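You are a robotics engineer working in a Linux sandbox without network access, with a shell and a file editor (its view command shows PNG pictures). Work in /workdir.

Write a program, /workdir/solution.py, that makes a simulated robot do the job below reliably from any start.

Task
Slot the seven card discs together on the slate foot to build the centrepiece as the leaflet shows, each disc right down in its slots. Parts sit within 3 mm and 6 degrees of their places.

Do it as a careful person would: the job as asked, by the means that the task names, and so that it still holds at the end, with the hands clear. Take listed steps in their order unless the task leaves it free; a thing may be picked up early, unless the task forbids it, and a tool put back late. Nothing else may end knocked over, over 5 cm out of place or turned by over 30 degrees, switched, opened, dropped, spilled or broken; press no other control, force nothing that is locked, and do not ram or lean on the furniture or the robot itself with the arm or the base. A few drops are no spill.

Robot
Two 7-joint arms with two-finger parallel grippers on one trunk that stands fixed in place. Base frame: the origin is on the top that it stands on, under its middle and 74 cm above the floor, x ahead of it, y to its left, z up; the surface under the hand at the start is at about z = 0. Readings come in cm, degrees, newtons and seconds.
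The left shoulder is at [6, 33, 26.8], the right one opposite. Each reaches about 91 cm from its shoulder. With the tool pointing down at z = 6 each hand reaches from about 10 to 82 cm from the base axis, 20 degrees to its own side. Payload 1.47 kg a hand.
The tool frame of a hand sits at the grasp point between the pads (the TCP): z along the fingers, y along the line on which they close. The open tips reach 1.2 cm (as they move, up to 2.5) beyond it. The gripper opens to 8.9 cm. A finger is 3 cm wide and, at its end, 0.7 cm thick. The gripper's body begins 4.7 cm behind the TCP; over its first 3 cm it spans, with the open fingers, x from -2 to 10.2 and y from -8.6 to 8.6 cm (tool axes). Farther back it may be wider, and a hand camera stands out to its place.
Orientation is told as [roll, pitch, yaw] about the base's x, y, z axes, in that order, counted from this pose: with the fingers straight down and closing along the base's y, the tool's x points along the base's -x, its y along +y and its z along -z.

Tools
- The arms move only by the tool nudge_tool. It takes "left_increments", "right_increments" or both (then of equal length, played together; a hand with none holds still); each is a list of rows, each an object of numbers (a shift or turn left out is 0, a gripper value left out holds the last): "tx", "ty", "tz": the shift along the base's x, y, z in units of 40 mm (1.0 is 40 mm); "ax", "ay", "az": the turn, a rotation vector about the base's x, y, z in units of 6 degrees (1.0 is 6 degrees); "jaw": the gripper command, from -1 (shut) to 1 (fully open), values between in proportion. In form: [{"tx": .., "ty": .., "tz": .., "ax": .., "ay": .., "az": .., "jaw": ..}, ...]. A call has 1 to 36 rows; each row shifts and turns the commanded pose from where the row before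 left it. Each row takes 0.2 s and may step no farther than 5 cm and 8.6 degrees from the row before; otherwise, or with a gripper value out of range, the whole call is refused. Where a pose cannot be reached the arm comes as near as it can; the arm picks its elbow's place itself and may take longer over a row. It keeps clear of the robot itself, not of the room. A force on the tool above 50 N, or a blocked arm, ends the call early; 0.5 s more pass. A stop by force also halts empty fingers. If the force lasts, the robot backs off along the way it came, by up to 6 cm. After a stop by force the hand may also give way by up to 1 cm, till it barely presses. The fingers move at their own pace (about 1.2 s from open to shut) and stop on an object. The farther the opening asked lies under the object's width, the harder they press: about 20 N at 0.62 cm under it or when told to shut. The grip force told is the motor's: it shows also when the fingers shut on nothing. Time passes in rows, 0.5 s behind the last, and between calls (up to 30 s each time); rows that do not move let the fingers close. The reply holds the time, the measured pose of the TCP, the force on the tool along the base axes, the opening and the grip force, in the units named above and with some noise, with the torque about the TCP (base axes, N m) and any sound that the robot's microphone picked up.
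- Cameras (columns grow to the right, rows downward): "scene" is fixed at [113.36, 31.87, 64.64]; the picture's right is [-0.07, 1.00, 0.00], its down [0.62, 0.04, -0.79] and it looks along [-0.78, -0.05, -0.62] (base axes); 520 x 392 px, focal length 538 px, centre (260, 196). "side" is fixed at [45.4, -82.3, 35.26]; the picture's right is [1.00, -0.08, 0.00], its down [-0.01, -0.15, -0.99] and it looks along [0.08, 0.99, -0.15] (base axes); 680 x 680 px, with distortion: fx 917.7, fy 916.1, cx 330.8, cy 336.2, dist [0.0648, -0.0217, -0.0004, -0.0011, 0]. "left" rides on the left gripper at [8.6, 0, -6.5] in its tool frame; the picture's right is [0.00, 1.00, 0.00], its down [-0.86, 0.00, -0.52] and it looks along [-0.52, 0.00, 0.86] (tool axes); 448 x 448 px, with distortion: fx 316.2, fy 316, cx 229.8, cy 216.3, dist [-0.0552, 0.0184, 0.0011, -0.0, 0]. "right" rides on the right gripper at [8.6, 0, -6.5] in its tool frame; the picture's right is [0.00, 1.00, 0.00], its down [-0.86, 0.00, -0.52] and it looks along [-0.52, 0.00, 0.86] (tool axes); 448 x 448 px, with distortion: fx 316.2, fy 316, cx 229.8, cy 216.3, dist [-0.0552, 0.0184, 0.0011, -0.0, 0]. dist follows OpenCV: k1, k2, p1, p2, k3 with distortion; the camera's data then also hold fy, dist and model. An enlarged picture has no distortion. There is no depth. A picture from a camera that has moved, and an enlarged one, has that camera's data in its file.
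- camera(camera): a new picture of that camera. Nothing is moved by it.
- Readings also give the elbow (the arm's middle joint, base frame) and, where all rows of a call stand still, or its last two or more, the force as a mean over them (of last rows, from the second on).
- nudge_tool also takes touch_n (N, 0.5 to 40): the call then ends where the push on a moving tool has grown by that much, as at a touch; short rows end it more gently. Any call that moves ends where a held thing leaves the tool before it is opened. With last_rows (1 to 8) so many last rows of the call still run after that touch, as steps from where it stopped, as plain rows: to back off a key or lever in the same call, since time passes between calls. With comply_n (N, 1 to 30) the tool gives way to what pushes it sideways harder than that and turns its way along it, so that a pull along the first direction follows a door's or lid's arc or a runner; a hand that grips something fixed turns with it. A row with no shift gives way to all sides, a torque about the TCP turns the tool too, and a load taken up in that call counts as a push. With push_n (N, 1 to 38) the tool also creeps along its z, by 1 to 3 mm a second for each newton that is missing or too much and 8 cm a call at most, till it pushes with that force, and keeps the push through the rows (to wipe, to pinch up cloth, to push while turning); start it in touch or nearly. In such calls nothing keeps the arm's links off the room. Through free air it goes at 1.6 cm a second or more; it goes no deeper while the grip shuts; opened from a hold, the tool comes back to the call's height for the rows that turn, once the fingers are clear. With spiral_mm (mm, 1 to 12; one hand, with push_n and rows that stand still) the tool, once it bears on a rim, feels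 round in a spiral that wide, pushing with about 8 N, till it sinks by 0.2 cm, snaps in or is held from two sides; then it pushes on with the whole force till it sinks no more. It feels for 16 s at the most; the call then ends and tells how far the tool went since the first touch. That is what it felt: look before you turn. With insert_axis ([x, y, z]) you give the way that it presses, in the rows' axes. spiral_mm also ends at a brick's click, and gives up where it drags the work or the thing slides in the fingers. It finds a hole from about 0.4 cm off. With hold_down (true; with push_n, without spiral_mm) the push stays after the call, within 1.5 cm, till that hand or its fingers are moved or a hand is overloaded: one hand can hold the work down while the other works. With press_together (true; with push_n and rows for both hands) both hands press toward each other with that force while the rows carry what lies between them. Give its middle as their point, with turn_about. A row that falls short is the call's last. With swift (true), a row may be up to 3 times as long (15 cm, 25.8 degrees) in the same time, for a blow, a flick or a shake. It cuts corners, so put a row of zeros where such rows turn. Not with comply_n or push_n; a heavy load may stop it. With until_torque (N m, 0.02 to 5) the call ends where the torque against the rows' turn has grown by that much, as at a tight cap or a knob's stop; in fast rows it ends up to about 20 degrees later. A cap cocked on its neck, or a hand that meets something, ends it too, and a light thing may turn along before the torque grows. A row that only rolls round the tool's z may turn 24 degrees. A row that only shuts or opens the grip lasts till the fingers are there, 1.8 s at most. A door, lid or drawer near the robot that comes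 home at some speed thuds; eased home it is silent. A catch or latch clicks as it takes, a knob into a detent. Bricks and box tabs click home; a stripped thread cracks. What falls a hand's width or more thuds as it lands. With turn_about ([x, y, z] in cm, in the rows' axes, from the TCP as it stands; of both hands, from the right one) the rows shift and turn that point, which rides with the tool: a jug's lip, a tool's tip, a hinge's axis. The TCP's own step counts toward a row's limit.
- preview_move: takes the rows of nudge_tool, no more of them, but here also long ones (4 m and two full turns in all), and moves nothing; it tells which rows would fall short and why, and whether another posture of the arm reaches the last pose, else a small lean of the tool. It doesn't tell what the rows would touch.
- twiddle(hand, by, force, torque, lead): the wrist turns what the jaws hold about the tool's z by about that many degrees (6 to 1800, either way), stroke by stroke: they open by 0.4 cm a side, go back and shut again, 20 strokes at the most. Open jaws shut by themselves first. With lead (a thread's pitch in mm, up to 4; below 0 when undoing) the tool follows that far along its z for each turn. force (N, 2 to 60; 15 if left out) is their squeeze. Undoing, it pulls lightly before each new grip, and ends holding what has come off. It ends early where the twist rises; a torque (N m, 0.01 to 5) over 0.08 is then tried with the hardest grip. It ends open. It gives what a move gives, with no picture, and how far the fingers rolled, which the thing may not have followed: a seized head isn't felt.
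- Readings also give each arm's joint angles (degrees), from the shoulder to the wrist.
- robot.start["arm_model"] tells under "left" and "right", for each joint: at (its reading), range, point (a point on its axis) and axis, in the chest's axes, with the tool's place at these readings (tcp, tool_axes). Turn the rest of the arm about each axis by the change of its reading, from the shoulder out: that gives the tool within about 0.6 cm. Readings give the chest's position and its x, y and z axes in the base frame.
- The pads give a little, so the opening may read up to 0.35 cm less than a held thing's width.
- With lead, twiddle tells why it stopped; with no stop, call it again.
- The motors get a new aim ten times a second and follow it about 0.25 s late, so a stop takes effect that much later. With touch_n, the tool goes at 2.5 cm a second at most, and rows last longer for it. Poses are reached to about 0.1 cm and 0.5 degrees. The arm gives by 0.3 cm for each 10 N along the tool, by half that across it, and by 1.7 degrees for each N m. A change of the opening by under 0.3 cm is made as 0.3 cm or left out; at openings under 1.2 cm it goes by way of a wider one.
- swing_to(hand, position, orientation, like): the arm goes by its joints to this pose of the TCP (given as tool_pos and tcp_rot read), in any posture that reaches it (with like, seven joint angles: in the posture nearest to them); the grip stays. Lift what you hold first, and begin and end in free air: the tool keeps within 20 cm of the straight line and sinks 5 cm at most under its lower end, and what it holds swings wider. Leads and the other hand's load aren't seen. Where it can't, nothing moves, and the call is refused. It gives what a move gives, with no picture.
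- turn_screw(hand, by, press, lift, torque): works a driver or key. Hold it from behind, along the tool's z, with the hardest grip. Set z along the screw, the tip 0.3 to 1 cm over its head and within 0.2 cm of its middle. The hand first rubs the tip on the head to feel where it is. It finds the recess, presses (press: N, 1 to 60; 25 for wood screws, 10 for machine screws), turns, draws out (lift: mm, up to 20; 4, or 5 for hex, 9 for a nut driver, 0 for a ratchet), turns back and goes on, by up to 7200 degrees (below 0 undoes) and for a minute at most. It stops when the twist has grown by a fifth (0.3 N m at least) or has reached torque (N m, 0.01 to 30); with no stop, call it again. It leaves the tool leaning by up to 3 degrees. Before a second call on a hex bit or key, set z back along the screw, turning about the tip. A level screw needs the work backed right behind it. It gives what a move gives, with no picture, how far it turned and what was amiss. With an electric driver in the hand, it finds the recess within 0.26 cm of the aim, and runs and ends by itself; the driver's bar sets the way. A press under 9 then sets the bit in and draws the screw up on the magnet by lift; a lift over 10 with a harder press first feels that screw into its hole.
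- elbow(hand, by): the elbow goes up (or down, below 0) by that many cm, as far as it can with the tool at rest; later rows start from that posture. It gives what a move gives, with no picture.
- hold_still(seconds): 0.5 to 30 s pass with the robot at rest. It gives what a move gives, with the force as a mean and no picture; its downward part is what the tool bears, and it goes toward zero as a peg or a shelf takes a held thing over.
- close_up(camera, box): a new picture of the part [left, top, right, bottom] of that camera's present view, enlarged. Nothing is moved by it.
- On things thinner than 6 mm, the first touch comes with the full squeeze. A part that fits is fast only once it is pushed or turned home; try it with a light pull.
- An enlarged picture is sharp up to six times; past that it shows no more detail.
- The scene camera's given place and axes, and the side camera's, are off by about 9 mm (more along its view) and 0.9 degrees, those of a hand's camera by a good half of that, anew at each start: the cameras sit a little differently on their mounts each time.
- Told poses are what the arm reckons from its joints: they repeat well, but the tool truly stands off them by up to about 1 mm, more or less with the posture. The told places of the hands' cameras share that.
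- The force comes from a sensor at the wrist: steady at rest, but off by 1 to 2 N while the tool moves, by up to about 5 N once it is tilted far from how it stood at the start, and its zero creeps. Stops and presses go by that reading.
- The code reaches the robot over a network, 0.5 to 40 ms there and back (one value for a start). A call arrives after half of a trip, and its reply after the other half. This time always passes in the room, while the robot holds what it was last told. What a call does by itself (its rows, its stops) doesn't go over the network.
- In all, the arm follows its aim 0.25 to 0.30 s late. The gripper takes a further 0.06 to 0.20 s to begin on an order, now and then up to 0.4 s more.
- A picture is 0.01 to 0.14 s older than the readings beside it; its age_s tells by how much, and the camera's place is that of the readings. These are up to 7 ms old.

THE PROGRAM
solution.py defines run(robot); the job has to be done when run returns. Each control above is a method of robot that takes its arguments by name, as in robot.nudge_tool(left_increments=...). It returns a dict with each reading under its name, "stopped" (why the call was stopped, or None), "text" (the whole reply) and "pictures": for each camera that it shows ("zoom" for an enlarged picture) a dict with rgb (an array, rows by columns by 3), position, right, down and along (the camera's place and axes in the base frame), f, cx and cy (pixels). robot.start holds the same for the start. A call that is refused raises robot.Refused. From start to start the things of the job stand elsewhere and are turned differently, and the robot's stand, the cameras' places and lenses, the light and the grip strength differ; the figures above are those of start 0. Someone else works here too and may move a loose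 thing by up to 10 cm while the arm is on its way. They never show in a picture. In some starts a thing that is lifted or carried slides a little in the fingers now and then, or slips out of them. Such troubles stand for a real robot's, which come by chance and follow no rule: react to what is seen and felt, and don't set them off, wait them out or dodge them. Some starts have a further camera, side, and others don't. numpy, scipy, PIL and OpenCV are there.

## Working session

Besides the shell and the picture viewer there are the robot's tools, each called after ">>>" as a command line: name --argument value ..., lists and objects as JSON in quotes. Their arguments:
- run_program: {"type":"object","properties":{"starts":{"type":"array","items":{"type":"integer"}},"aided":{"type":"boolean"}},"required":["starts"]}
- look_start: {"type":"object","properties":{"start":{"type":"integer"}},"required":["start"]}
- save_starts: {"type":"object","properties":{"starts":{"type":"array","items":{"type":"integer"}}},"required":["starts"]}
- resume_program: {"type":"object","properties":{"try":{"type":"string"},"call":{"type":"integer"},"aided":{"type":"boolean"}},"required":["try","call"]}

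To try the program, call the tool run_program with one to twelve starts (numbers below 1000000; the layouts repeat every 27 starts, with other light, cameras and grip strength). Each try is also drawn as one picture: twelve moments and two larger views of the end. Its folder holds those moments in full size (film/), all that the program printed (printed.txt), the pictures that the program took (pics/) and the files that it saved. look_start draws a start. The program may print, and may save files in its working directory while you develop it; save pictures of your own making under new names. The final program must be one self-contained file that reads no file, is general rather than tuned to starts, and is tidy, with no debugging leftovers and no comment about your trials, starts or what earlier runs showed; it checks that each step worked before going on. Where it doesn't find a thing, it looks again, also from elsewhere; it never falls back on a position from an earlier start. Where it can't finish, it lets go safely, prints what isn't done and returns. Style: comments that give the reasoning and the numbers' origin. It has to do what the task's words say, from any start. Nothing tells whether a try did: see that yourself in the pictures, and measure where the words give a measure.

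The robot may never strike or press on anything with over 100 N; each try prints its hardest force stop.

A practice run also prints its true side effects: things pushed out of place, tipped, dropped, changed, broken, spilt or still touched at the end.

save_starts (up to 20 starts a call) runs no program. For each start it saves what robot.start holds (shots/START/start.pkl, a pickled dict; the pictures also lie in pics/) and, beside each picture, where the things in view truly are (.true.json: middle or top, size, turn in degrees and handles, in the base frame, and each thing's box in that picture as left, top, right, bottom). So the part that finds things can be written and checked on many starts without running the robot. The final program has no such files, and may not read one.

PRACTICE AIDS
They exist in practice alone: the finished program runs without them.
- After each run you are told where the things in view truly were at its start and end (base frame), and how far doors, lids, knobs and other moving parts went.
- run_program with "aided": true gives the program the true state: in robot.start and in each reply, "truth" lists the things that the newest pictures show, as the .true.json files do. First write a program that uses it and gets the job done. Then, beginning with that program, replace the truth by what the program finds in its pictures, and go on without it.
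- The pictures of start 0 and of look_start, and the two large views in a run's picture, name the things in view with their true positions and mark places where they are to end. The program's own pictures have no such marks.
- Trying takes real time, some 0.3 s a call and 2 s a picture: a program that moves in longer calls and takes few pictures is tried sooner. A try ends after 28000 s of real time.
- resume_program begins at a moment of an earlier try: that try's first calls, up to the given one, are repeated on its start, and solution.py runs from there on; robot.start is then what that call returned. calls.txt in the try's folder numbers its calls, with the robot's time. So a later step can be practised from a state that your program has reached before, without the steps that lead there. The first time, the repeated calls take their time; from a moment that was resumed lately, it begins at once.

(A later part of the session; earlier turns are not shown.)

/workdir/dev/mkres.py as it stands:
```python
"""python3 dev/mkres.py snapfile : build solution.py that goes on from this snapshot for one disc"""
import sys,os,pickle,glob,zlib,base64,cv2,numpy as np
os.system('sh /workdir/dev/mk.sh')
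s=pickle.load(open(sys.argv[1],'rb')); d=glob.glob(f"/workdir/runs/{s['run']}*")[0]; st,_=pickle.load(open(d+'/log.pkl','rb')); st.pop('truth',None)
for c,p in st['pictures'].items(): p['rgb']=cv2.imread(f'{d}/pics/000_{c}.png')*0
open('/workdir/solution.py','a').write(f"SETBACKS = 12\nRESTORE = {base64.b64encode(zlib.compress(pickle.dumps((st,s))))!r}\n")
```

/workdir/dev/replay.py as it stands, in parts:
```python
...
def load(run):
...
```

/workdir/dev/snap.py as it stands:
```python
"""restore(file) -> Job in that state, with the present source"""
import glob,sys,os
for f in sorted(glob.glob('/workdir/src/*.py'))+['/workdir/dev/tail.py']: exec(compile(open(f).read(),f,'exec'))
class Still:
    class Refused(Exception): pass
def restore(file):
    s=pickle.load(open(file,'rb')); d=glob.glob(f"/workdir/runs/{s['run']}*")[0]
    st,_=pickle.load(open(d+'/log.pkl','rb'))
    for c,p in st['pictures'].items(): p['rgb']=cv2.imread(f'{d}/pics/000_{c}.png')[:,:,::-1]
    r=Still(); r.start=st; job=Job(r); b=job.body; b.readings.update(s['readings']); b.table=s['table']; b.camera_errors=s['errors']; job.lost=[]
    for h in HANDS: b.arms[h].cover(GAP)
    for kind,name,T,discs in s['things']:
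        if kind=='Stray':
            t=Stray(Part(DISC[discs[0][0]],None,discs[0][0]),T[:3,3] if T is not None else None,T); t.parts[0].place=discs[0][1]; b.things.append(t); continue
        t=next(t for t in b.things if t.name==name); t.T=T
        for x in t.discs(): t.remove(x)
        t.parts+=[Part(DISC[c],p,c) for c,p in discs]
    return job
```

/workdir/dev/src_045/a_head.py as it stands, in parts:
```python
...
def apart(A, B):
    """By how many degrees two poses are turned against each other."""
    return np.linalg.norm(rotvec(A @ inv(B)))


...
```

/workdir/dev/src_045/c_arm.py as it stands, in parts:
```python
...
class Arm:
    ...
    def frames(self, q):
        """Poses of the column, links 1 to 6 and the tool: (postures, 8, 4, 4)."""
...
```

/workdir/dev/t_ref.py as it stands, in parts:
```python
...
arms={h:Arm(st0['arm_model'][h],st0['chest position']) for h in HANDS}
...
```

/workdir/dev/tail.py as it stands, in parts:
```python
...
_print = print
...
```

```bash
cd /workdir && cat > dev/t_feat.py <<'EOF'
exec(open('/workdir/dev/t_ref.py').read().split("if __name__")[0])
np.set_printoptions(precision=0)
from scipy.spatial.transform import Slerp
rows=[]
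for d in sorted(glob.glob('/workdir/runs/0[345]*/log.pkl')):
    st,L=pickle.load(open(d,'rb')); R=dict(st)
    if '/050' in d: R.update({'left_joint angles':[54.0, 5.0, 15.2, 110.5, 110.7, -39.9, 98.0],'right_joint angles':[90.2, -5.4, -89.9, 90.0, -0.5, 95.0, 0.4]})
    for i,(n,k,r) in enumerate(L):
        if n=='swing_to':
            h=k['hand']; a=np.array(R[h+'_joint angles']); b=np.array(k['like']); load=R[h+'_grip_force']>2 and R[h+'_gripper_width']>0.1
            if load:
                F=arms[h].frames(np.linspace(a,b,21))[:,7]; Rs=F[:,:3,:3]
                tip=np.degrees(np.arccos(np.clip((Rs@Rs[0].T)[:,2,2],-1,1))); tip1=np.degrees(np.arccos(np.clip((Rs@Rs[-1].T)[:,2,2],-1,1)))
                sl=Slerp([0,1],Rotation.from_matrix(Rs[[0,-1]]))(np.linspace(0,1,21)).as_matrix()
                dev=max(apart(x,y) for x,y in zip(Rs,sl))
                up=np.degrees(np.arccos(np.clip(np.sum(Rs[:,2]*sl[:,2],1),-1,1))).max()
                tl=np.degrees(np.arccos(np.clip(-Rs[:,2,2],-1,1)))
                rows.append((isinstance(r,str),d[14:25],i+1,h[0],a,b,dict(ex=tip.max()-tip[-1],ex1=tip1.max()-tip1[0],tipend=tip[-1],dev=dev,up=up,tex=tl.max()-max(tl[0],tl[-1]),turn=apart(F[0],F[-1]),travel=np.abs(b-a).max(),j6=min(a[5],b[5]),j5=max(abs(a[4]),abs(b[4])),d5=abs(a[4]-b[4]))))
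        if not isinstance(r,str): R.update(r)
_print(len(rows),sum(r[0] for r in rows))
for k in rows[0][6]:
    ok=np.array([r[6][k] for r in rows if not r[0]]); bad=np.array([r[6][k] for r in rows if r[0]])
    _print(k,'ok',np.percentile(ok,[0,1,50,90,99,100]),'ref',np.percentile(bad,[0,10,50,90,100]))
for r in rows:
    if r[0] or r[6]['dev']>20 or r[6]['ex']>10: _print('REF' if r[0] else 'ok ',*r[1:6],' '.join(f'{k}={v:.0f}' for k,v in r[6].items() if k not in('j5','j6','d5','travel')))
EOF
python3 dev/t_feat.py | cut -c1-200 | head -120
```

```text
815 72
ex ok [ 0.  0.  0.  1.  8. 19.] ref [ 0.  0.  0.  7. 56.]
ex1 ok [ 0.  0.  0.  1.  9. 27.] ref [ 0.  0.  0. 17. 44.]
tipend ok [  0.   0.   2.  52.  92. 126.] ref [  0.   2.  67.  94. 127.]
dev ok [  0.   0.   1.   9. 179. 180.] ref [  0.   1.  13. 175. 180.]
up ok [ 0.  0.  1.  8. 34. 80.] ref [ 0.  1. 11. 42. 95.]
tex ok [ 0.  0.  0.  0.  6. 19.] ref [ 0.  0.  0.  6. 15.]
turn ok [  0.   0.  43. 119. 170. 180.] ref [  0.  18. 102. 166. 175.]
travel ok [  0.   5.  51. 109. 204. 247.] ref [ 11.  43.  90. 200. 273.]
j6 ok [-40.   1.  59.  95. 120. 151.] ref [-40. -22.   4.  96. 102.]
j5 ok [  0.   0.   6.  55. 131. 165.] ref [  0.  16.  66. 111. 150.]
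d5 ok [  0.   0.   5.  42.  85. 146.] ref [  0.   7.  53.  91. 150.]
ok  030_start1/ 98 l [  92.   11.    4.  116.   -3.   52. -132.] [ 61. -23.  12. 119.   5.  84.  92.] ex=1 ex1=0 tipend=2 dev=180 up=2 tex=0 turn=110
REF 030_start26 158 l [ 77.  22.   2. 116.   4.  10.  -7.] [115.  -8. -36. 104.  -0.  90.  88.] ex=0 ex1=0 tipend=38 dev=6 up=5 tex=0 turn=98
ok  030_start26 236 l [  99.  -40.    0.  110.   -1.  108. -144.] [ 78. -18.   1.  97.   0. 101.  62.] ex=0 ex1=0 tipend=2 dev=180 up=2 tex=0 turn=135
REF 031_start13 127 r [ 18. -14.  11. 135.  71. 107. -54.] [ 73. -10.   0. 141.   2.  50.  66.] ex=3 ex1=0 tipend=81 dev=31 up=30 tex=0 turn=100
REF 031_start13 128 r [ 18. -14.  11. 135.  71. 107. -54.] [ 74.  -9.  -1. 117.   2.  73.  67.] ex=2 ex1=0 tipend=81 dev=30 up=28 tex=0 turn=99
REF 031_start13 130 r [ 14. -16.  13. 131.  73. 110. -50.] [ 73. -10.   0. 141.   2.  50.  66.] ex=3 ex1=0 tipend=81 dev=31 up=30 tex=0 turn=100
ok  031_start13 362 l [  55.   11.   23.  128. -149.   14.  150.] [ 74.   4.   1. 104. -58.  81.  47.] ex=0 ex1=0 tipend=47 dev=30 up=30 tex=19 turn=69
REF 031_start19 308 r [-35. -22.   1. 157.   4.  45. 113.] [-21. -66.  -9. 165.  47. 102. -88.] ex=0 ex1=13 tipend=62 dev=172 up=66 tex=0 turn=148
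ok  031_start25 578 l [127. -48.   3. 143. -69. 108. -89.] [ 74. -22.   1. 116.  -2.  86.  88.] ex=10 ex1=0 tipend=76 dev=172 up=71 tex=0 turn=147
ok  031_start6/ 147 r [ 34.   6.  12. 138. 122.  62. -45.] [ 53.  -6.   6. 136. -11.  49.  25.] ex=0 ex1=0 tipend=93 dev=22 up=19 tex=0 turn=103
ok  031_start6/ 148 r [ 48.  -6.  11. 136. -10.  49.  24.] [  70.    5.    6.  144. -142.   65.  112.] ex=0 ex1=0 tipend=82 dev=28 up=22 tex=0 turn=94
ok  031_start6/ 163 l [  8.  13. -15.  98.  28. 123.  63.] [ -2.  -3.  -2. 128.   0.  55. -72.] ex=4 ex1=0 tipend=58 dev=21 up=16 tex=0 turn=143
REF 031_start6/ 336 r [  67.    8.   -0.  144. -150.   69. -100.] [ 56.   5.   1. 132.  -0.  43.  57.] ex=28 ex1=0 tipend=94 dev=175 up=88 tex=0 turn=105
ok  031_start6/ 338 r [  63.   -0.    1.  130. -105.   78.  -52.] [ 56.   5.   1. 132.  -0.  43.  57.] ex=4 ex1=0 tipend=94 dev=32 up=19 tex=0 turn=177
REF 031_start6/ 686 r [  48.   35.   17.   74.  -15.   52. -159.] [ 41.  -1.   7. 131.  49.  46. 114.] ex=21 ex1=38 tipend=20 dev=176 up=48 tex=0 turn=41
ok  031_start6/ 687 r [  48.   35.   17.   74.  -15.   52. -159.] [  1. -22.  35. 121.  40.  80.  18.] ex=12 ex1=15 tipend=28 dev=179 up=47 tex=0 turn=138
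ok  032_start10 162 l [ -13.   11.    3.  120.   -5.   34. -155.] [ -7.  14.   0. 110.  45. 123.  47.] ex=0 ex1=27 tipend=64 dev=171 up=77 tex=0 turn=161
ok  032_start10 397 r [ 66.  19.   1. 101.   3.  62. -62.] [ 53.   2.   3. 102.  13.  56. 114.] ex=0 ex1=3 tipend=22 dev=180 up=22 tex=0 turn=171
ok  032_start10 773 r [ 57.  -4.  11. 102.   3.  84. -65.] [ 25.  36.   3. 102.  80.  83.  71.] ex=0 ex1=11 tipend=82 dev=179 up=80 tex=0 turn=151
ok  032_start13 133 r [ 23. -10.  -1. 157.  77. 103. -24.] [ 60.  -7.   1.  79.  13. 116.  61.] ex=0 ex1=0 tipend=86 dev=28 up=15 tex=0 turn=86
REF 032_start16 98 r [ 51.  -0.  18. 121.  -2.  39. 100.] [  45.    8.   -0.  153.  147.   75. -122.] ex=0 ex1=17 tipend=78 dev=60 up=44 tex=0 turn=88
ok  032_start16 100 r [ 50.  -3.  18. 114.  -1.  48.  99.] [  45.   -8.    3.  152.  145.   62. -113.] ex=0 ex1=10 tipend=78 dev=52 up=35 tex=0 turn=88
REF 035_start16 66 r [ 49.   8.   5. 111.  42.  60.  92.] [  57.    4.    1.  111.  -19.   35. -114.] ex=41 ex1=37 tipend=14 dev=178 up=56 tex=0 turn=112
REF 037_start17 100 r [ 67.   3.  18. 141. -26.   5.  28.] [ 69. -23.   0. 121.  15.  76. -65.] ex=5 ex1=0 tipend=16 dev=17 up=13 tex=0 turn=52
ok  037_start22 232 l [ 36. -16.   5.  93.  -0. 102.  73.] [  4.  22. -39. 118.  40. 113. -33.] ex=0 ex1=0 tipend=71 dev=28 up=24 tex=0 turn=72
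ok  038_start1/ 68 l [  69.   10.    3.   92.    2.   97. -123.] [76. 37.  0. 77. -0. 66. 97.] ex=6 ex1=0 tipend=19 dev=180 up=21 tex=0 turn=144
REF 038_start1/ 102 l [ 52.  16.  17.  92. -74.   4.  -3.] [70. 27.  1. 90. 17. 64. 84.] ex=5 ex1=0 tipend=75 dev=17 up=17 tex=0 turn=172
REF 038_start1/ 103 l [ 52.  16.  17.  92. -74.   4.  -3.] [69. 24.  1. 80. 16. 75. 87.] ex=5 ex1=0 tipend=75 dev=17 up=17 tex=0 turn=172
REF 038_start1/ 104 l [ 52.  16.  17.  92. -74.   4.  -3.] [70. 28.  0. 73. 16. 79. 88.] ex=5 ex1=1 tipend=76 dev=18 up=18 tex=0 turn=173
REF 038_start1/ 238 l [  76.   22.    1.   96.  -21.   67. -138.] [76. 35. -1. 68.  1. 77. 96.] ex=7 ex1=0 tipend=19 dev=179 up=21 tex=0 turn=116
REF 038_start1/ 240 l [  75.   19.    2.   88.  -20.   78. -142.] [76. 35. -1. 68.  1. 77. 96.] ex=6 ex1=0 tipend=19 dev=180 up=20 tex=0 turn=116
ok  038_start12 124 r [  -4.   -4.   -7.  134.   -1.   50. -151.] [ -2. -49.   0. 163.  -2.  66.  96.] ex=0 ex1=0 tipend=2 dev=180 up=1 tex=0 turn=123
ok  038_start23 157 l [ 84.   8.   1. 126.   4.  30. 167.] [ 78.  -5.  -1. 123.  -5.  77. -17.] ex=15 ex1=14 tipend=2 dev=179 up=17 tex=0 turn=179
ok  038_start25 192 l [ 86. -39. -12. 146.  -2.  29.  99.] [ 79.   3.   6. 122. -26.  64. -62.] ex=19 ex1=7 tipend=43 dev=179 up=66 tex=0 turn=168
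ok  038_start25 301 r [-17.  -9.   9. 128.  27.  81.  47.] [  21.   -1.    8.  130.   66.  113. -100.] ex=0 ex1=0 tipend=112 dev=24 up=15 tex=0 turn=170
ok  038_start25 317 l [118. -74.  -2. 171. -72.  72. 128.] [ 72.  -2.   4. 121.  -0.  59.   4.] ex=2 ex1=0 tipend=68 dev=24 up=23 tex=0 turn=90
ok  039_start20 194 l [  1. -34.  39. 118.  23.  88. 119.] [ 71.  -3.   4.  60.   0. 123. -22.] ex=2 ex1=3 tipend=2 dev=175 up=6 tex=3 turn=179
ok  039_start22 297 l [ 37. -10.   5. 147.  -1.  42.  74.] [-12.   1.  43. 106. 109.  -1. -74.] ex=0 ex1=0 tipend=71 dev=26 up=19 tex=0 turn=76
REF 039_start22 298 l [  9.   1.  21. 106. 108.  -1. -74.] [-21. -23.  24. 133.  10.  69. -42.] ex=0 ex1=1 tipend=73 dev=23 up=19 tex=1 turn=84
REF 039_start22 299 l [  9.   1.  21. 106. 108.  -1. -74.] [20. 22.  1. 30.  9. 56. 26.] ex=15 ex1=15 tipend=0 dev=24 up=15 tex=15 turn=0
REF 039_start22 300 l [  9.   1.  21. 106. 108.  -1. -74.] [-16. -13.  24. 100.  42.  67. -53.] ex=0 ex1=2 tipend=37 dev=17 up=15 tex=6 turn=59
REF 039_start22 301 l [  9.   1.  21. 106. 108.  -1. -74.] [  7.  -9.  10. 105.  34.  37. -24.] ex=0 ex1=1 tipend=24 dev=11 up=9 tex=3 turn=30
REF 039_start22 302 l [  9.   1.  21. 106. 108.  -1. -74.] [-13. -11.  24. 101.  51.  58. -56.] ex=0 ex1=0 tipend=30 dev=12 up=12 tex=6 turn=52
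REF 039_start22 303 l [  9.   1.  21. 106. 108.  -1. -74.] [23.  9.  1. 69. 28. 29.  6.] ex=7 ex1=4 tipend=3 dev=11 up=9 tex=7 turn=9
REF 039_start22 304 l [  9.   1.  21. 106. 108.  -1. -74.] [ 4.  5. 10. 70.  9. 61. -0.] ex=0 ex1=5 tipend=32 dev=24 up=16 tex=7 turn=33
REF 039_start25 158 r [ 78.   2.  -2. 125.   3.  53.  80.] [  42.   17.   -1.  109.   58.  123. -108.] ex=0 ex1=18 tipend=90 dev=48 up=42 tex=0 turn=159
REF 039_start25 159 r [ 78.   2.  -2. 125.   3.  53.  80.] [ 40.  12.   1. 104.  63. 129. -97.] ex=0 ex1=18 tipend=90 dev=45 up=42 tex=0 turn=159
REF 039_start25 160 r [ 78.   2.  -2. 125.   3.  53.  80.] [ 39.   8.  -0.  93.  75. 135. -78.] ex=0 ex1=17 tipend=90 dev=42 up=41 tex=0 turn=159
REF 039_start25 161 r [ 78.   2.  -2. 125.   3.  53.  80.] [ 32.   4.   6.  97.  74. 136. -80.] ex=0 ex1=18 tipend=90 dev=43 up=42 tex=0 turn=159
REF 039_start25 162 r [ 78.   2.  -2. 125.   3.  53.  80.] [ 48.   9. -14.  73.  98. 141. -50.] ex=0 ex1=18 tipend=90 dev=42 up=42 tex=0 turn=159
ok  039_start25 163 r [ 78.   2.  -2. 125.   3.  53.  80.] [ 52.   4.  -1. 105.  42. 115. -39.] ex=0 ex1=3 tipend=60 dev=20 up=20 tex=0 turn=109
REF 040_start1/ 67 l [  82.   -8.  -16.  110.  -20.   63. -141.] [ 59.  12.  15. 115.  66.  -1. -96.] ex=0 ex1=0 tipend=75 dev=15 up=9 tex=0 turn=126
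ok  040_start1/ 69 l [  84.   -0.  -14.  110.  -14.   78. -148.] [76. 37.  1. 77. -1. 66. 97.] ex=8 ex1=0 tipend=16 dev=179 up=20 tex=0 turn=118
REF 040_start1/ 305 l [  12.   19.  107.   91.   16.   55. -112.] [ 89.  -3. -17. 124.   3.  84. -40.] ex=0 ex1=0 tipend=75 dev=13 up=12 tex=0 turn=129
REF 040_start1/ 306 l [  12.   19.  107.   91.   16.   55. -112.] [ 82.  19.   8.  98.  14.  96. 110.] ex=56 ex1=44 tipend=25 dev=180 up=79 tex=0 turn=112
REF 040_start1/ 308 l [ 15.  44.  78. 112.  21.  85. -35.] [ 55.  31.  20.  65.  28. 118. 104.] ex=0 ex1=0 tipend=113 dev=9 up=8 tex=0 turn=153
ok  040_start23 176 l [ 75.   8.  11. 126.   3.  30. 168.] [ 77.  -5.   1. 123.  -5.  77. -17.] ex=16 ex1=14 tipend=2 dev=179 up=17 tex=0 turn=179
REF 040_start23 288 r [ 39.   8.  47. 101. -12. 102.   0.] [-27.  48. 132. 107. -35. 107. -68.] ex=3 ex1=2 tipend=29 dev=17 up=17 tex=3 turn=90
REF 040_start23 289 r [ 39.   8.  47. 101. -12. 102.   0.] [ -1.  30. 101.  92. -25. 112. -51.] ex=0 ex1=0 tipend=31 dev=6 up=6 tex=1 turn=66
REF 040_start23 290 r [ 39.   8.  47. 101. -12. 102.   0.] [  1.  30. 100.  99. -25. 110. -41.] ex=0 ex1=0 tipend=28 dev=5 up=5 tex=2 turn=60
REF 040_start23 291 r [ 39.   8.  47. 101. -12. 102.   0.] [-24.  52. 132. 108. -39. 109. -65.] ex=3 ex1=4 tipend=28 dev=18 up=18 tex=4 turn=89
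ok  040_start25 213 r [-46. -40.  11.  49.  14. 144.  44.] [-148.  -81.   13.  136.  -45.  120.   92.] ex=0 ex1=2 tipend=25 dev=176 up=19 tex=0 turn=161
REF 040_start25 337 r [ 69.  10.  14. 124.  -3.  48.  -0.] [-21. -38.  48.  95.  29. 110.  11.] ex=5 ex1=5 tipend=2 dev=9 up=7 tex=5 turn=66
ok  041_start15 324 r [-27. -12.  -1. 165.  52. 102. -35.] [ 49. -38. -17. 121. -22.  90.  74.] ex=1 ex1=0 tipend=90 dev=40 up=33 tex=0 turn=94
ok  041_start20 138 r [ 71.  -8.   2.  80. -14. 135. -80.] [  -7.  -15.    7.  141.   45.  118. -136.] ex=0 ex1=0 tipend=91 dev=26 up=22 tex=0 turn=96
ok  041_start20 155 l [ -25.   57.  140.  142. -119.   93.  -76.] [ 15.  18.  64. 125. -56.  89. -11.] ex=0 ex1=0 tipend=37 dev=25 up=22 tex=0 turn=89
ok  041_start20 429 l [ 60. -22.   2. 151.  -0.  52. 147.] [ 85. -27.  -0. 133. -13.  56. -80.] ex=0 ex1=5 tipend=22 dev=179 up=21 tex=0 turn=106
ok  041_start20 532 l [ 142.  -84.  -61.  166.  -60.   91. -145.] [ 81.  -2.  -7. 115.  -0.  67.  67.] ex=7 ex1=7 tipend=1 dev=173 up=8 tex=7 turn=92
ok  041_start24 126 r [ 19.   2.  34. 148.  88.  72. -60.] [ 63. -10.  -1. 109.  15.  89.  56.] ex=0 ex1=0 tipend=75 dev=23 up=14 tex=0 turn=80
ok  041_start24 232 r [ -1.  -4.   9. 162.  66. 100. -72.] [ 17. -14.  32. 138.  28.  80.  32.] ex=0 ex1=0 tipend=90 dev=21 up=17 tex=0 turn=90
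ok  041_start24 323 r [ 67. -12.   7. 141.  14.  54. -67.] [  1.   6.  45.  80.  83. 121. -76.] ex=0 ex1=0 tipend=76 dev=20 up=16 tex=0 turn=78
REF 041_start24 792 l [ 75.   7.   5.  74.  -0.  99. 117.] [ 80.  27.  -1.  55.   0.  98. 117.] ex=0 ex1=0 tipend=0 dev=1 up=0 tex=0 turn=0
REF 041_start24 794 l [ 75.   7.   5.  74.  -0.  99. 117.] [ 80.  27.  -1.  55.   0.  98. 117.] ex=0 ex1=0 tipend=0 dev=0 up=0 tex=0 turn=0
REF 041_start24 796 l [ 75.   4.   5.  76.  -0.  99. 117.] [ 80.  27.  -1.  55.   0.  98. 117.] ex=0 ex1=0 tipend=0 dev=1 up=1 tex=0 turn=0
REF 041_start24 818 l [ 47. -36.  -5.  92.  -8. 123.  69.] [ 85.  25.   0.  59.  -0.  96. 132.] ex=0 ex1=0 tipend=4 dev=2 up=2 tex=0 turn=18
REF 041_start24 820 l [ 53. -10.   6.  57.  -2. 132.  96.] [ 85.  25.   0.  59.  -0.  96. 132.] ex=0 ex1=0 tipend=3 dev=1 up=1 tex=0 turn=9
REF 041_start24 822 l [ 74.  15.   4.  58.  -1. 107. 122.] [ 85.  25.   0.  59.  -0.  96. 132.] ex=0 ex1=0 tipend=0 dev=0 up=0 tex=0 turn=3
ok  041_start24 894 r [ 20.  -5.   2. 122.  21. 116. 148.] [ 74.   8.   2. 115. -10.  92. -14.] ex=0 ex1=0 tipend=81 dev=176 up=55 tex=0 turn=163
ok  041_start24 978 r [ 31.  16.  65.  90. -16. 101. -20.] [ 28. -16.   1. 159.  66. 100.  94.] ex=0 ex1=0 tipend=80 dev=179 up=59 tex=0 turn=166
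REF 047_start10 167 r [ 71.   7.  -1. 120.   0.  53. -16.] [-22. -42.  41. 100.  30. 111. -88.] ex=8 ex1=6 tipend=2 dev=10 up=9 tex=8 turn=26
ok  047_start10 331 r [ 64.  15.   1. 116.  -1.  51. -21.] [-32. -59.  51. 116.  43. 105.  84.] ex=11 ex1=11 tipend=2 dev=14 up=14 tex=11 turn=156
REF 047_start10 60 l [  66.   41.    4.   75.  -17.   53. -129.] [70. 37.  1. 79. 15. 65. 84.] ex=20 ex1=18 tipend=2 dev=179 up=21 tex=0 turn=133
REF 050_start10 1 l [ 54.   5.  15. 110. 111. -40.  98.] [ 64.  -6.  11. 136.   3.  12.  10.] ex=4 ex1=3 tipend=95 dev=179 up=95 tex=11 turn=151
REF 050_start10 2 l [ 54.   5.  15. 110. 111. -40.  98.] [ 63.  -3.   9. 118.  64.  -3.  61.] ex=0 ex1=0 tipend=56 dev=2 up=2 tex=2 turn=93
REF 050_start10 3 l [ 54.   5.  15. 110. 111. -40.  98.] [ 63.  -1.   9. 122.  64.  -9.  61.] ex=0 ex1=0 tipend=57 dev=1 up=1 tex=3 turn=92
REF 050_start10 4 l [ 54.   5.  15. 110. 111. -40.  98.] [ 53.  -5.   7. 117.  31.  -6.  -2.] ex=0 ex1=0 tipend=127 dev=10 up=6 tex=3 turn=175
REF 050_start10 5 l [ 54.   5.  15. 110. 111. -40.  98.] [ 30. -20.  22. 113.  94.   8.  52.] ex=0 ex1=0 tipend=53 dev=7 up=6 tex=0 turn=72
REF 050_start10 6 l [ 54.   5.  15. 110. 111. -40.  98.] [  2. -28.  17. 101.  85.  28. 133.] ex=0 ex1=0 tipend=44 dev=14 up=14 tex=0 turn=48
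REF 050_start10 7 l [ 54.   5.  15. 110. 111. -40.  98.] [ 54. -17.  13. 106.  68.  -5.  63.] ex=0 ex1=0 tipend=68 dev=7 up=5 tex=0 turn=85
REF 050_start10 9 l [ 69. -10.  -1. 108.  66. -22.  72.] [ 76.  -9.  -0. 138.  -3.  36.   8.] ex=0 ex1=0 tipend=102 dev=11 up=7 tex=0 turn=160
REF 050_start10 10 l [ 69. -10.  -1. 108.  66. -22.  72.] [ 73. -12.  -1. 118.  35.  11.  42.] ex=0 ex1=0 tipend=61 dev=1 up=1 tex=0 turn=74
REF 050_start10 11 l [ 69. -10.  -1. 108.  66. -22.  72.] [ 72. -13.   0. 109.  28.  30.  35.] ex=0 ex1=0 tipend=73 dev=1 up=1 tex=0 turn=93
REF 050_start10 12 l [ 69. -10.  -1. 108.  66. -22.  72.] [ 77. -12.  -0. 133.  -2.  43.   7.] ex=0 ex1=0 tipend=102 dev=9 up=7 tex=0 turn=160
REF 050_start10 13 l [ 69. -10.  -1. 108.  66. -22.  72.] [ 72.  -9.  -1. 122.  34.   5.  42.] ex=0 ex1=0 tipend=64 dev=2 up=1 tex=0 turn=75
REF 050_start10 14 l [ 69. -10.  -1. 108.  66. -22.  72.] [ 77. -14.  -1. 129.  -2.  50.   7.] ex=0 ex1=0 tipend=102 dev=7 up=6 tex=0 turn=160
REF 050_start10 15 l [ 69. -10.  -1. 108.  66. -22.  72.] [ 72.  14.   1. 105.  -0.  61.   2.] ex=2 ex1=0 tipend=91 dev=13 up=12 tex=0 turn=166
REF 050_start10 16 l [ 69. -10.  -1. 108.  66. -22.  72.] [ 70. -17.   1. 109.  25.  49.  28.] ex=0 ex1=0 tipend=79 dev=1 up=1 tex=0 turn=109
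REF 050_start10 17 l [ 69. -10.  -1. 108.  66. -22.  72.] [72. 12.  1. 99. -0. 69.  2.] ex=1 ex1=0 tipend=91 dev=12 up=11 tex=0 turn=166
REF 050_start10 19 l [ 69. -10.  -1. 107.  67. -21.  72.] [ 72.  14.   1. 105.  -0.  61.   2.] ex=2 ex1=0 tipend=91 dev=13 up=11 tex=0 turn=166
REF 050_start10 20 l [ 69. -10.  -1. 107.  67. -21.  72.] [ 71.  -2.   1. 116.   0.  66.   2.] ex=1 ex1=0 tipend=91 dev=12 up=11 tex=0 turn=166
REF 050_start10 21 l [ 69. -10.  -1. 107.  67. -21.  72.] [ 71.  -7.   2. 120.   0.  67.   2.] ex=1 ex1=0 tipend=91 dev=12 up=11 tex=0 turn=166
REF 050_start10 22 l [ 69. -10.  -1. 107.  67. -21.  72.] [ 71.   5.   0. 106.  24.  32.  27.] ex=0 ex1=0 tipend=81 dev=4 up=2 tex=0 turn=109
REF 050_start10 24 l [ 69. -10.  -1. 107.  67. -21.  72.] [ 72.  14.   1. 105.  -0.  61.   2.] ex=2 ex1=0 tipend=91 dev=13 up=11 tex=0 turn=166
REF 050_start10 25 l [ 69. -10.  -1. 107.  67. -21.  72.] [ 35. -10.   4.  95.  33.  78.  30.] ex=0 ex1=0 tipend=66 dev=7 up=7 tex=0 turn=97
REF 050_start10 26 l [ 69. -10.  -1. 107.  67. -21.  72.] [ 71.  -1.   1. 101.   1.  80.   1.] ex=1 ex1=0 tipend=91 dev=11 up=11 tex=0 turn=165
REF 050_start10 27 l [ 69. -10.  -1. 107.  67. -21.  72.] [45.  5. 17. 92.  9. 40. 60.] ex=0 ex1=0 tipend=73 dev=7 up=5 tex=0 turn=87
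REF 050_start10 29 l [ 50. -11.  13. 105.  52. -14.  89.] [73. 22. -0. 82.  0. 76.  2.] ex=2 ex1=0 tipend=95 dev=14 up=11 tex=0 turn=166
REF 050_start10 31 l [ 50. -11.  12. 105.  52. -15.  89.] [73. 22. -0. 82.  0. 76.  2.] ex=2 ex1=0 tipend=95 dev=14 up=11 tex=0 turn=166
```

```bash
cd /workdir; ls; wc -l src/*; cat dev/final.sh; cat dev/mk.sh; cat dev/mk106.sh
```

```text
dev
old
pics
runs
shots
snaps
solution.py
src
start0
view
   106 src/a_head.py
   301 src/b_shapes.py
   128 src/c_arm.py
   206 src/d_fit.py
   173 src/e_plan.py
   314 src/f_body.py
   238 src/g_find.py
   111 src/h_measure.py
   193 src/i_holds.py
   765 src/j_job.py
  2535 total
cd /workdir; cat src/*.py | grep -v '  #D$' > solution.py
python3 -c "import solution" && python3 dev/lint.py
cd /workdir; cat src/*.py dev/tail.py > solution.py
[ -n "$1" ] && echo "DROPS = '$1'.split(','); SETBACKS = 36" >> solution.py
python3 -c "import solution"
cd /workdir; python3 dev/mkres.py snaps/047_start106_0118.pkl
cat >> solution.py <<'EOF'
SETBACKS = 6
_resume = resume
def resume(rec):
    job = _resume(rec); b = job.body
    rack = job.racks[0]; disc = min(rack.discs(), key=lambda d: math.dist((rack.T @ d.place)[:2, 3], (22.7, 12.5)))
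    rack.remove(disc); b.load = Hold('left', disc, pose(z=REACH, spin=165))
    return job
EOF
```

```bash
cd /workdir; cat src/a_head.py src/c_arm.py src/e_plan.py
```

```text
"""Build the slotted-disc centrepiece on its slate foot.

The foot, the racks and the leaflet are found by their colours, and then placed exactly by laying
their outlines on the edges in the hand cameras' pictures.  Each disc in the leaflet's order is
taken by its faces, measured in the fingers, lined up over its slots, lowered until it is felt to
be down, and checked in a new picture.  A step that fails raises a Trouble; what is known of the
things is then put right, and the next step is chosen afresh.  That way a thing that was moved is
looked for again, and a disc that was dropped is searched for and picked up from where it lies.

Lengths are in cm, angles in degrees, poses are 4x4 matrices in the robot's base frame.
"""
import contextlib
import heapq
import itertools
import math
from collections import namedtuple

import cv2
import numpy as np
from scipy.optimize import least_squares, linear_sum_assignment
from scipy.spatial import ConvexHull, HalfspaceIntersection
from scipy.spatial.distance import cdist
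from scipy.spatial.transform import Rotation

HANDS = ("left", "right")
RANDOM = np.random.default_rng(0)


class Trouble(Exception):
    """A step that did not work out."""


class NoWay(Trouble):
    """An arm cannot get to where it is wanted."""


class Bump(Trouble):
    """An arm has met something where the way should have been clear."""


class Missing(Trouble):
    """A thing has to be looked for again."""

    def __init__(self, thing, why="is not where it was"):
        super().__init__(f"the {thing.name} {why}")
        self.thing = thing


class Astray(Trouble):
    """A disc is neither in its rack, nor in the fingers, nor in its seat."""

    def __init__(self, disc, near, how):
        super().__init__(f"a {disc.colour} disc {how}")
        self.disc, self.near = disc, near


# ---------------------------------------------------------------- poses

def pose(x=0.0, y=0.0, z=0.0, yaw=0.0, spin=0.0, lean=0.0):
    """A shift, then turns about z (yaw), the new x (lean) and the new y (spin)."""
    T = np.eye(4)
    T[:3, :3] = Rotation.from_euler("ZXY", [yaw, lean, spin], degrees=True).as_matrix()
    T[:3, 3] = x, y, z
    return T


def angles(T):
    """The yaw, spin and lean of a pose."""
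    yaw, lean, spin = Rotation.from_matrix(T[:3, :3]).as_euler("ZXY", degrees=True)
    return yaw, spin, lean


def twist(v):
    """The pose for a shift v[:3] and a rotation vector v[3:]."""
    T = np.eye(4)
    T[:3, :3] = cv2.Rodrigues(np.radians(np.asarray(v[3:], float)))[0]
    T[:3, 3] = v[:3]
    return T


def rotvec(R):
    return Rotation.from_matrix(R[:3, :3]).as_rotvec(degrees=True)


def apart(A, B):
    """By how many degrees two poses are turned against each other."""
    return np.linalg.norm(rotvec(A @ inv(B)))


def inv(T):
    return np.linalg.inv(T)


def carry(T, points):
    return np.asarray(points, float) @ T[:3, :3].T + T[:3, 3]


def unit(v):
    return v / np.maximum(np.linalg.norm(v, axis=-1, keepdims=True), 1e-12)


def wrap(angle, period=360.0):
    return (angle + period / 2) % period - period / 2


DOWN = np.diag([-1.0, 1.0, -1.0, 1.0])      # the tool's axes at roll = pitch = yaw = 0


# ---------------------------------------------------------------- the arms' geometry

def balls(a, b, radius, count):
    """Spheres (x, y, z, radius) strung from a to b."""
    return [(*p, radius) for p in np.linspace(a, b, count)]


# Points on the seven joint axes and the TCP, from the shoulder, with all joints at zero
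# (robot.start["arm_model"] turned back to zero).  Joints 1, 3, 5, 7 then turn about z and
# the others about y; the left arm is the right one's mirror image.
JOINTS = np.array([[0, 0, 0], [0, 0, 0], [0, 0, 29.3], [5.25, 0, 29.3],
                   [-2.5, 0, 63.55], [-2.5, 0, 63.55], [-10.1, 0, 73.25]])
TCP_AT_ZERO = pose(-10.1, 0, 88.24, yaw=180)
# Spheres that cover the column and links 1 to 6 in that posture, sized from the arm's outlines in pictures.
LINK_BALLS = [balls((0, 0, -20), (0, 0, -11), 5.0, 3) + [(0, 0, -26.8, 7.0), (-6.5, 0, -23.5, 3.0)],
              [(0, 0, -6.5, 5.2), (0, -2.3, 0, 5.4)],
              balls((0, 7.5, 0), (0, 7.5, 11.3), 5.4, 3) + balls((0, 0, 10), (0, 0, 18), 5.0, 2),
              [(0, 1, 26, 5.0), (5.25, 2.3, 29.3, 5.2)],
              balls((5.25, -6.6, 29.3), (-2.5, -6.6, 37.5), 5.0, 3) + [(-2.5, -5, 44, 4.8)]
              + balls((-2.5, 0, 40), (-2.5, 0, 47), 4.8, 2),
              [(-2.5, -2.5, 52, 4.3), (-2.5, -5, 57.5, 4.0), (-2.5, -4.8, 63.5, 4.4)],
              balls((-2.5, 0.7, 63.5), (-10.1, 0.7, 63.5), 4.5, 2) + [(-10.1, 0, 69, 4.3)]]
# The same in the tool's frame: gripper body, camera and its stalk, and the box opposite.
PALM_BALLS = (balls((0, -2, -9), (0, 2, -9), 3.8, 2) + [(0, 0, -14, 4.5)]
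              + [(9.7, 0, -7.6, 2.3), (6, 0, -10.5, 1.5), (-4.7, 0, -11, 2.5)])
LOAD_BALL = (0, 0, 3.0, 4.2)      # the fingers and a disc, even one that has slid down by 1
# The trunk between the arms, in the base frame: socket, bracket and the mast leaning back.
TRUNK_BALLS = np.array([(0, 0, 3, 5), (0, 0, 8, 4.5), (5.3, 0, 11.3, 2.8), (-5, 0, 12, 4.5)]
                       + balls((-1, 0, 14), (-16, 0, 80), 2.5, 14))
FULL_OPENING = 8.9


def tip_reach(opening):
    """How far the fingertips lie beyond the TCP: on their 5.5 cm links they go from 1.2 (open) to 2.5."""
    return 1.2 + math.sqrt(5.5 ** 2 - (3.55 - (FULL_OPENING - opening) / 2) ** 2) - 4.2


def hand_balls(opening):
    """Spheres that cover a hand closely, for work between the discs: tips, pads, finger roots, links and palm."""
    tip, pad = tip_reach(opening), opening / 2
    finger = [(x, pad + radius, tip - back, radius)
              for radius, backs, count in ((0.4, (0.4, 1.0), 5), (0.85, (1.9, 2.8), 3), (1.4, (4.4,), 2))
              for back in backs for x in np.linspace(-1, 1, count) * max(1.55 - radius, 0.5)]
    finger += balls((0, pad + 2.4, tip - 6.1), (0, 3.5, -9), 2.0, 3)[:2]
    return np.array(finger + [(x, -y, z, radius) for x, y, z, radius in finger] + PALM_BALLS)


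def turn(axis, degrees):
    """Rotation matrices about x, y or z (axis 0, 1, 2) for an array of angles."""
    K = np.cross(np.eye(3), np.eye(3)[axis])
    a = np.radians(degrees)[..., None, None]
    return np.eye(3) + np.sin(a) * K + (1 - np.cos(a)) * (K @ K)


class Arm:
    """Forward and inverse kinematics of one arm, for many postures at once."""

    def __init__(self, model, chest):
        self.low, self.high = np.array(model["range"]).T
        self.shoulder = np.add(chest, model["point"][0])
        self.mirror = np.sign(model["axis"][0][2])
        self.signs = np.where(np.arange(7) % 2, 1.0, self.mirror)
        self.cover(FULL_OPENING)

    def cover(self, opening):
        """Lay out the spheres for this opening; the last one takes in the fingers and a disc in them."""
        knuckle = opening / 2 + 2.6
        links = LINK_BALLS + [PALM_BALLS + balls((0, -knuckle, -4.7), (0, knuckle, -4.7), 2.2, 2) + [LOAD_BALL]]
        self.link = np.array([i for i, link in enumerate(links) for _ in link])
        self.local = np.array([(x, y * self.mirror, z, 1) for link in links for x, y, z, _ in link])
        self.radii = np.array([ball[3] for link in links for ball in link])

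    def frames(self, q):
        """Poses of the column, links 1 to 6 and the tool: (postures, 8, 4, 4)."""
        q = np.atleast_2d(q) * self.signs
        T = np.tile(pose(*self.shoulder), (len(q), 8, 1, 1))
        for i in range(7):
            step = np.tile(np.eye(4), (len(q), 1, 1))
            step[:, :3, :3] = turn(1 if i % 2 else 2, q[:, i])
            step[:, :3, 3] = JOINTS[i] - step[:, :3, :3] @ JOINTS[i]
            T[:, i + 1] = T[:, i] @ step
        T[:, 7] = T[:, 7] @ TCP_AT_ZERO
        return T

    def tool(self, q):
        return self.frames(q)[0, 7]

    def centres(self, q):
        """Where the covering spheres are: (postures, spheres, 3)."""
        return np.einsum("nsij,sj->nsi", self.frames(q)[:, self.link, :3], self.local)

    def postures(self, T):
        """All postures that put the tool at T, with joint 7 as the free parameter."""
        q7 = np.arange(-170.0, 170.0, 0.5)
        R6 = (T @ inv(TCP_AT_ZERO))[:3, :3] @ turn(2, -q7)
        wrist = T[:3, 3] - self.shoulder - R6 @ (TCP_AT_ZERO[:3, 3] - JOINTS[4])
        upper, fore = JOINTS[3], JOINTS[4] - JOINTS[3]
        with np.errstate(invalid="ignore"):
            # The wrist's distance from the shoulder fixes the elbow's bend.
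            cos = (np.sum(wrist ** 2, 1) - upper @ upper - fore @ fore) / (2 * math.hypot(*upper) * math.hypot(*fore))
            q4 = np.degrees(np.arccos(cos) + math.atan2(upper[0], upper[2]) - math.atan2(fore[0], fore[2]))
            # The line from shoulder to wrist, seen from link 4 and from link 6, gives joints 5 and 6.
            v = turn(1, -q4) @ upper + fore
            w = np.einsum("nji,nj->ni", R6, wrist)
            bend = np.degrees(np.arcsin(-w[:, 1] / v[:, 0]))
        found = []
        for q5 in (bend, wrap(180 - bend)):
            q6 = wrap(np.degrees(np.arctan2(np.cos(np.radians(q5)) * v[:, 0], v[:, 2]) - np.arctan2(w[:, 0], w[:, 2])))
            R3 = R6 @ turn(1, -q6) @ turn(2, -q5) @ turn(1, -q4)
            for s in (1, -1):
                q1 = np.degrees(np.arctan2(s * R3[:, 1, 2], s * R3[:, 0, 2]))
                q2 = s * np.degrees(np.arccos(np.clip(R3[:, 2, 2], -1, 1)))
                q3 = np.degrees(np.arctan2(s * R3[:, 2, 1], -s * R3[:, 2, 0]))
                found.append(np.c_[q1, q2, q3, q4, q5, q6, q7] * self.signs)
        q = np.vstack(found)
        return q[np.all((q > self.low + 3) & (q < self.high - 3), axis=1)]

    def strain(self, q):
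        """How awkward postures are: twisted out of the upright plane, stretched, or near a joint's stop.

        A hand that is folded back meets the forearm from about -50 degrees of joint 6 on.
        """
        twisted = np.abs(q[:, 2]) / 15 + np.abs(wrap(q[:, 4], 180)) / 15 + 3 * (np.abs(q[:, 4]) > 90)
        stretched = np.maximum(50 - q[:, 3], 0) ** 2 / 150 + np.maximum(-15 - q[:, 5], 0) ** 2 / 15
        cramped = np.sum(np.maximum(30 - np.minimum(q - self.low, self.high - q), 0) ** 2, 1) / 150
        return twisted + stretched + cramped + np.maximum(np.abs(q[:, 6]) - 90, 0) ** 2 / 1000


# ---------------------------------------------------------------- ways through free air

def room(poses, spheres, solids):
    """The least gap to the table and the solids of spheres that ride through the poses."""
    centres = np.array([carry(T, spheres[:, :3]) for T in poses])
    return np.min(np.minimum(centres[..., 2], distance(centres, solids)) - spheres[:, 3])


def above(T, solids):
    """The lowest pose over T from which a hand with a disc can swing away."""
    hand = np.array([*PALM_BALLS, LOAD_BALL])
    return next(far for far in (pose(z=rise) @ T for rise in itertools.count(3)) if room([far], hand, solids) > 2.8)


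def glide(*poses):
    """Poses about 1 cm and 5 degrees apart along straight moves through the given ones."""
    found = []
    for a, b in zip(poses, poses[1:]):
        step = np.r_[b[:3, 3] - a[:3, 3], rotvec(b @ inv(a))]
        for share in np.linspace(0, 1, 2 + int(np.abs(step / (1, 1, 1, 5, 5, 5)).max())):
            found.append(pose(*a[:3, 3]) @ twist(share * step) @ pose(*-a[:3, 3]) @ a)
    return found


def circles(spheres):
    """Points round the outlines of spheres as seen from above."""
    spheres = np.reshape(spheres, (-1, 1, 4))
    return np.reshape(spheres[..., :2] + spheres[..., 3:] * ring(1, 12)[:, ::2], (-1, 2))


def hull(points):
    return points[ConvexHull(points).vertices]


def outside(points, area):
    """How far points lie, as seen from above, beyond the sides of a convex area."""
    return (points[..., :2] @ area.equations[:, :2].T + area.equations[:, 2]).max(-1)


def shrunk(points, margin, inner):
    """The corners of the convex area round the points, drawn in by a margin; `inner` stays inside it."""
    return HalfspaceIntersection(ConvexHull(points).equations + (0, 0, margin), inner).intersections


# A hand swings to `far`, comes straight down to `near` and goes on to `work`.
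Stroke = namedtuple("Stroke", "cost work near far at_work at_far", defaults=[np.inf] + 5 * [None])


class Planner:
    """Picks postures for one arm, and ways between them, that keep clear of all that is known."""

    def __init__(self, arm, solids, spheres, area, floor, comfort, failed):
        self.arm, self.solids, self.spheres, self.area, self.floor = arm, solids, spheres, area, floor
        self.comfort = comfort      # a swing that passes closer than this to anything costs more
        self.failed = failed        # poses at which this hand's work has come to nothing
        self.top = corners(solids)[:, 2].max() if solids else 0.0

    def clearance(self, q, at_work=False):
        """Each posture's least gap to the table, the things, the other arm, the trunk and itself.

        A hand at work is left to a closer check against the table and the things.
        """
        arm = self.arm
        centres = arm.centres(q)
        own = (arm.link >= 2) & ~(at_work & (np.arange(len(arm.link)) == len(arm.link) - 1))
        points, radii = centres[:, own], arm.radii[own]
        gaps = points[..., 2] - self.floor * (arm.link[own] >= 4)
        low = points[..., 2] - radii < self.top + 6
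        gaps[low] = np.minimum(gaps[low], distance(points[low], self.solids))
        gaps[:, at_work & (arm.link[own] == 7)] = np.inf
        to_robot = cdist(points.reshape(-1, 3), self.spheres[:, :3]) - self.spheres[:, 3]
        gaps = np.minimum(gaps, to_robot.min(1).reshape(gaps.shape))
        far, near = arm.link >= 5, arm.link <= 2
        folded = np.linalg.norm(centres[:, far, None] - centres[:, None, near], axis=3) - arm.radii[near]
        return np.minimum((gaps - radii).min(1), (folded.min(2) - arm.radii[far]).min(1))

    def overhang(self, q):
        """How far each posture sticks out of the area that is known to be free of walls; below 0 if it stays inside."""
        return (outside(self.arm.centres(q), self.area) + self.arm.radii)[:, self.arm.link >= 2].max(1)

    def risk(self, q, at_work=False):
        # The robot stops of its own accord where these spheres come within about 1 cm of its other parts.
        gap, overhang = self.clearance(q, at_work), self.overhang(q)
        tight = np.maximum(5 - gap, 0) ** 2 / 2 + 20 * np.maximum(2.2 - gap, 0)
        return np.where((gap > 1) & (overhang < 0.5), tight + np.maximum(overhang + 3, 0) ** 2 / 2, np.inf)

    def posture(self, T, near=None, at_work=False):
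        """The cost of the best posture for a pose of the tool, and that posture."""
        q = self.arm.postures(T)
        if not len(q):
            return np.inf, None
        cost = self.arm.strain(q)
        if near is not None:
            cost = cost + np.abs(q - near).max(1) / 8
        # The least strained ones, and a sample of the rest in case those run into something.
        order = np.argsort(cost)
        some = np.r_[order[:4], order[4::1 + len(q) // 60]]
        cost = cost[some] + self.risk(q[some], at_work)
        return cost.min(), q[some[np.argmin(cost)]]

    def discredit(self, T):
        """What a pose costs for being like those that have failed."""
        return sum(25 * (np.linalg.norm(T - there) < 1.5) + 10 * (np.linalg.norm(T - there) < 8) for there in self.failed)

    def stroke(self, work, opening, solids, standoff=0.0):
        """The way down to a pose among the solids; its last stretch, `standoff` long, runs along the fingers."""
        near, hand = work @ pose(z=-standoff), hand_balls(opening)
        path = [work, work @ pose(z=-standoff / 2)] + [pose(z=rise) @ near for rise in (0, 1.5, 3, 5, 7, 10, 13)]
        # The parts' places are known to about a millimetre.
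        gap = room(path, hand, solids)
        if gap < 0.12:
            return Stroke()
        far = above(near, self.solids)
        cost, at_work = self.posture(work, at_work=True)
        more, at_far = self.posture(far, near=at_work) if cost < np.inf else (np.inf, None)
        if more < np.inf:
            more += self.risk(np.linspace(at_work, at_far, 6)[1:-1], at_work=True).max() / 2
        return Stroke(cost + more + 30 * max(0.5 - gap, 0) + self.discredit(work), work, near, far, at_work, at_far)

    def swing_cost(self, a, b, margin):
        """The cost of turning all joints evenly from a to b."""
        travel = np.abs(b - a).max()
        q = np.linspace(a, b, 3 + int(travel / 3))
        tool = self.arm.frames(q)[:, 7, :3, 3]
        # swing_to itself refuses to bow out by 20 cm or to sag by 5.
        bow = np.linalg.norm(tool - np.linspace(tool[0], tool[-1], len(q)), axis=1).max()
        if bow > 15 or tool[:, 2].min() < min(tool[0, 2], tool[-1, 2]) - 3.5:
            return np.inf
        gap, overhang = self.clearance(q), self.overhang(q)
        if gap.min() < margin or overhang.max() > max(overhang[0], 0) + 1:
            return np.inf
        return 1 + travel / 60 + np.sum(np.maximum(self.comfort - gap, 0) ** 2 + np.maximum(overhang + 3, 0) ** 2) / 10

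    def stops(self, start, goal, shuffle):
        """Postures that a way may lead through: higher up, and more or less far out from the column."""
        found, column = [], self.arm.shoulder[:2]
        for q, rise, pull in itertools.product((start, goal), (8, 20, 35), (0, 1)):
            T = self.arm.tool(q)
            out = T[:2, 3] - column
            found.append(self.posture(pose(*pull * (36 * unit(out) - out), rise) @ T, near=q)[1])
        found = [q for q in found if q is not None]
        ends = [start, goal] + found
        for _ in range(12 + shuffle):
            a, b = (ends[i] for i in RANDOM.integers(len(ends), size=2))
            found.append(a + (b - a) * RANDOM.uniform(0.3, 0.7) + RANDOM.normal(0, shuffle / 4, 7))
        return [q for q in found if np.all((q > self.arm.low + 3) & (q < self.arm.high - 3))]

    def way(self, start, goal, refused=()):
        """The postures to swing through, by a cheapest-first search that tests swings only when it must."""
        margin = min(2.0, self.clearance(np.array([start, goal])).min() - 0.3)
        for shuffle in (0, 40, 100):
            nodes = [start, goal] + self.stops(start, goal, shuffle)
            queue, reached = [(0.0, 0.0, True, [0])], set()
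            while queue:
                _, cost, tested, path = heapq.heappop(queue)
                here = nodes[path[-1]]
                if path[-1] in reached or (len(path) == 2 and any(np.allclose(here, q, atol=2) for q in refused)):
                    continue
                still = 0 if path[-1] == 1 else 1 + np.abs(goal - here).max() / 60
                if not tested:
                    cost += self.swing_cost(nodes[path[-2]], here, margin)
                    if cost < np.inf:
                        heapq.heappush(queue, (cost + still, cost, True, path))
                elif path[-1] == 1:
                    return [nodes[i] for i in path[1:]]
                else:
                    reached.add(path[-1])
                    for i in set(range(len(nodes))) - reached:
                        least = (2 - (i == 1)) + (np.abs(nodes[i] - here).max() + np.abs(goal - nodes[i]).max()) / 60
                        heapq.heappush(queue, (cost + least, cost, False, path + [i]))
        raise NoWay("no clear way for the arm")
```

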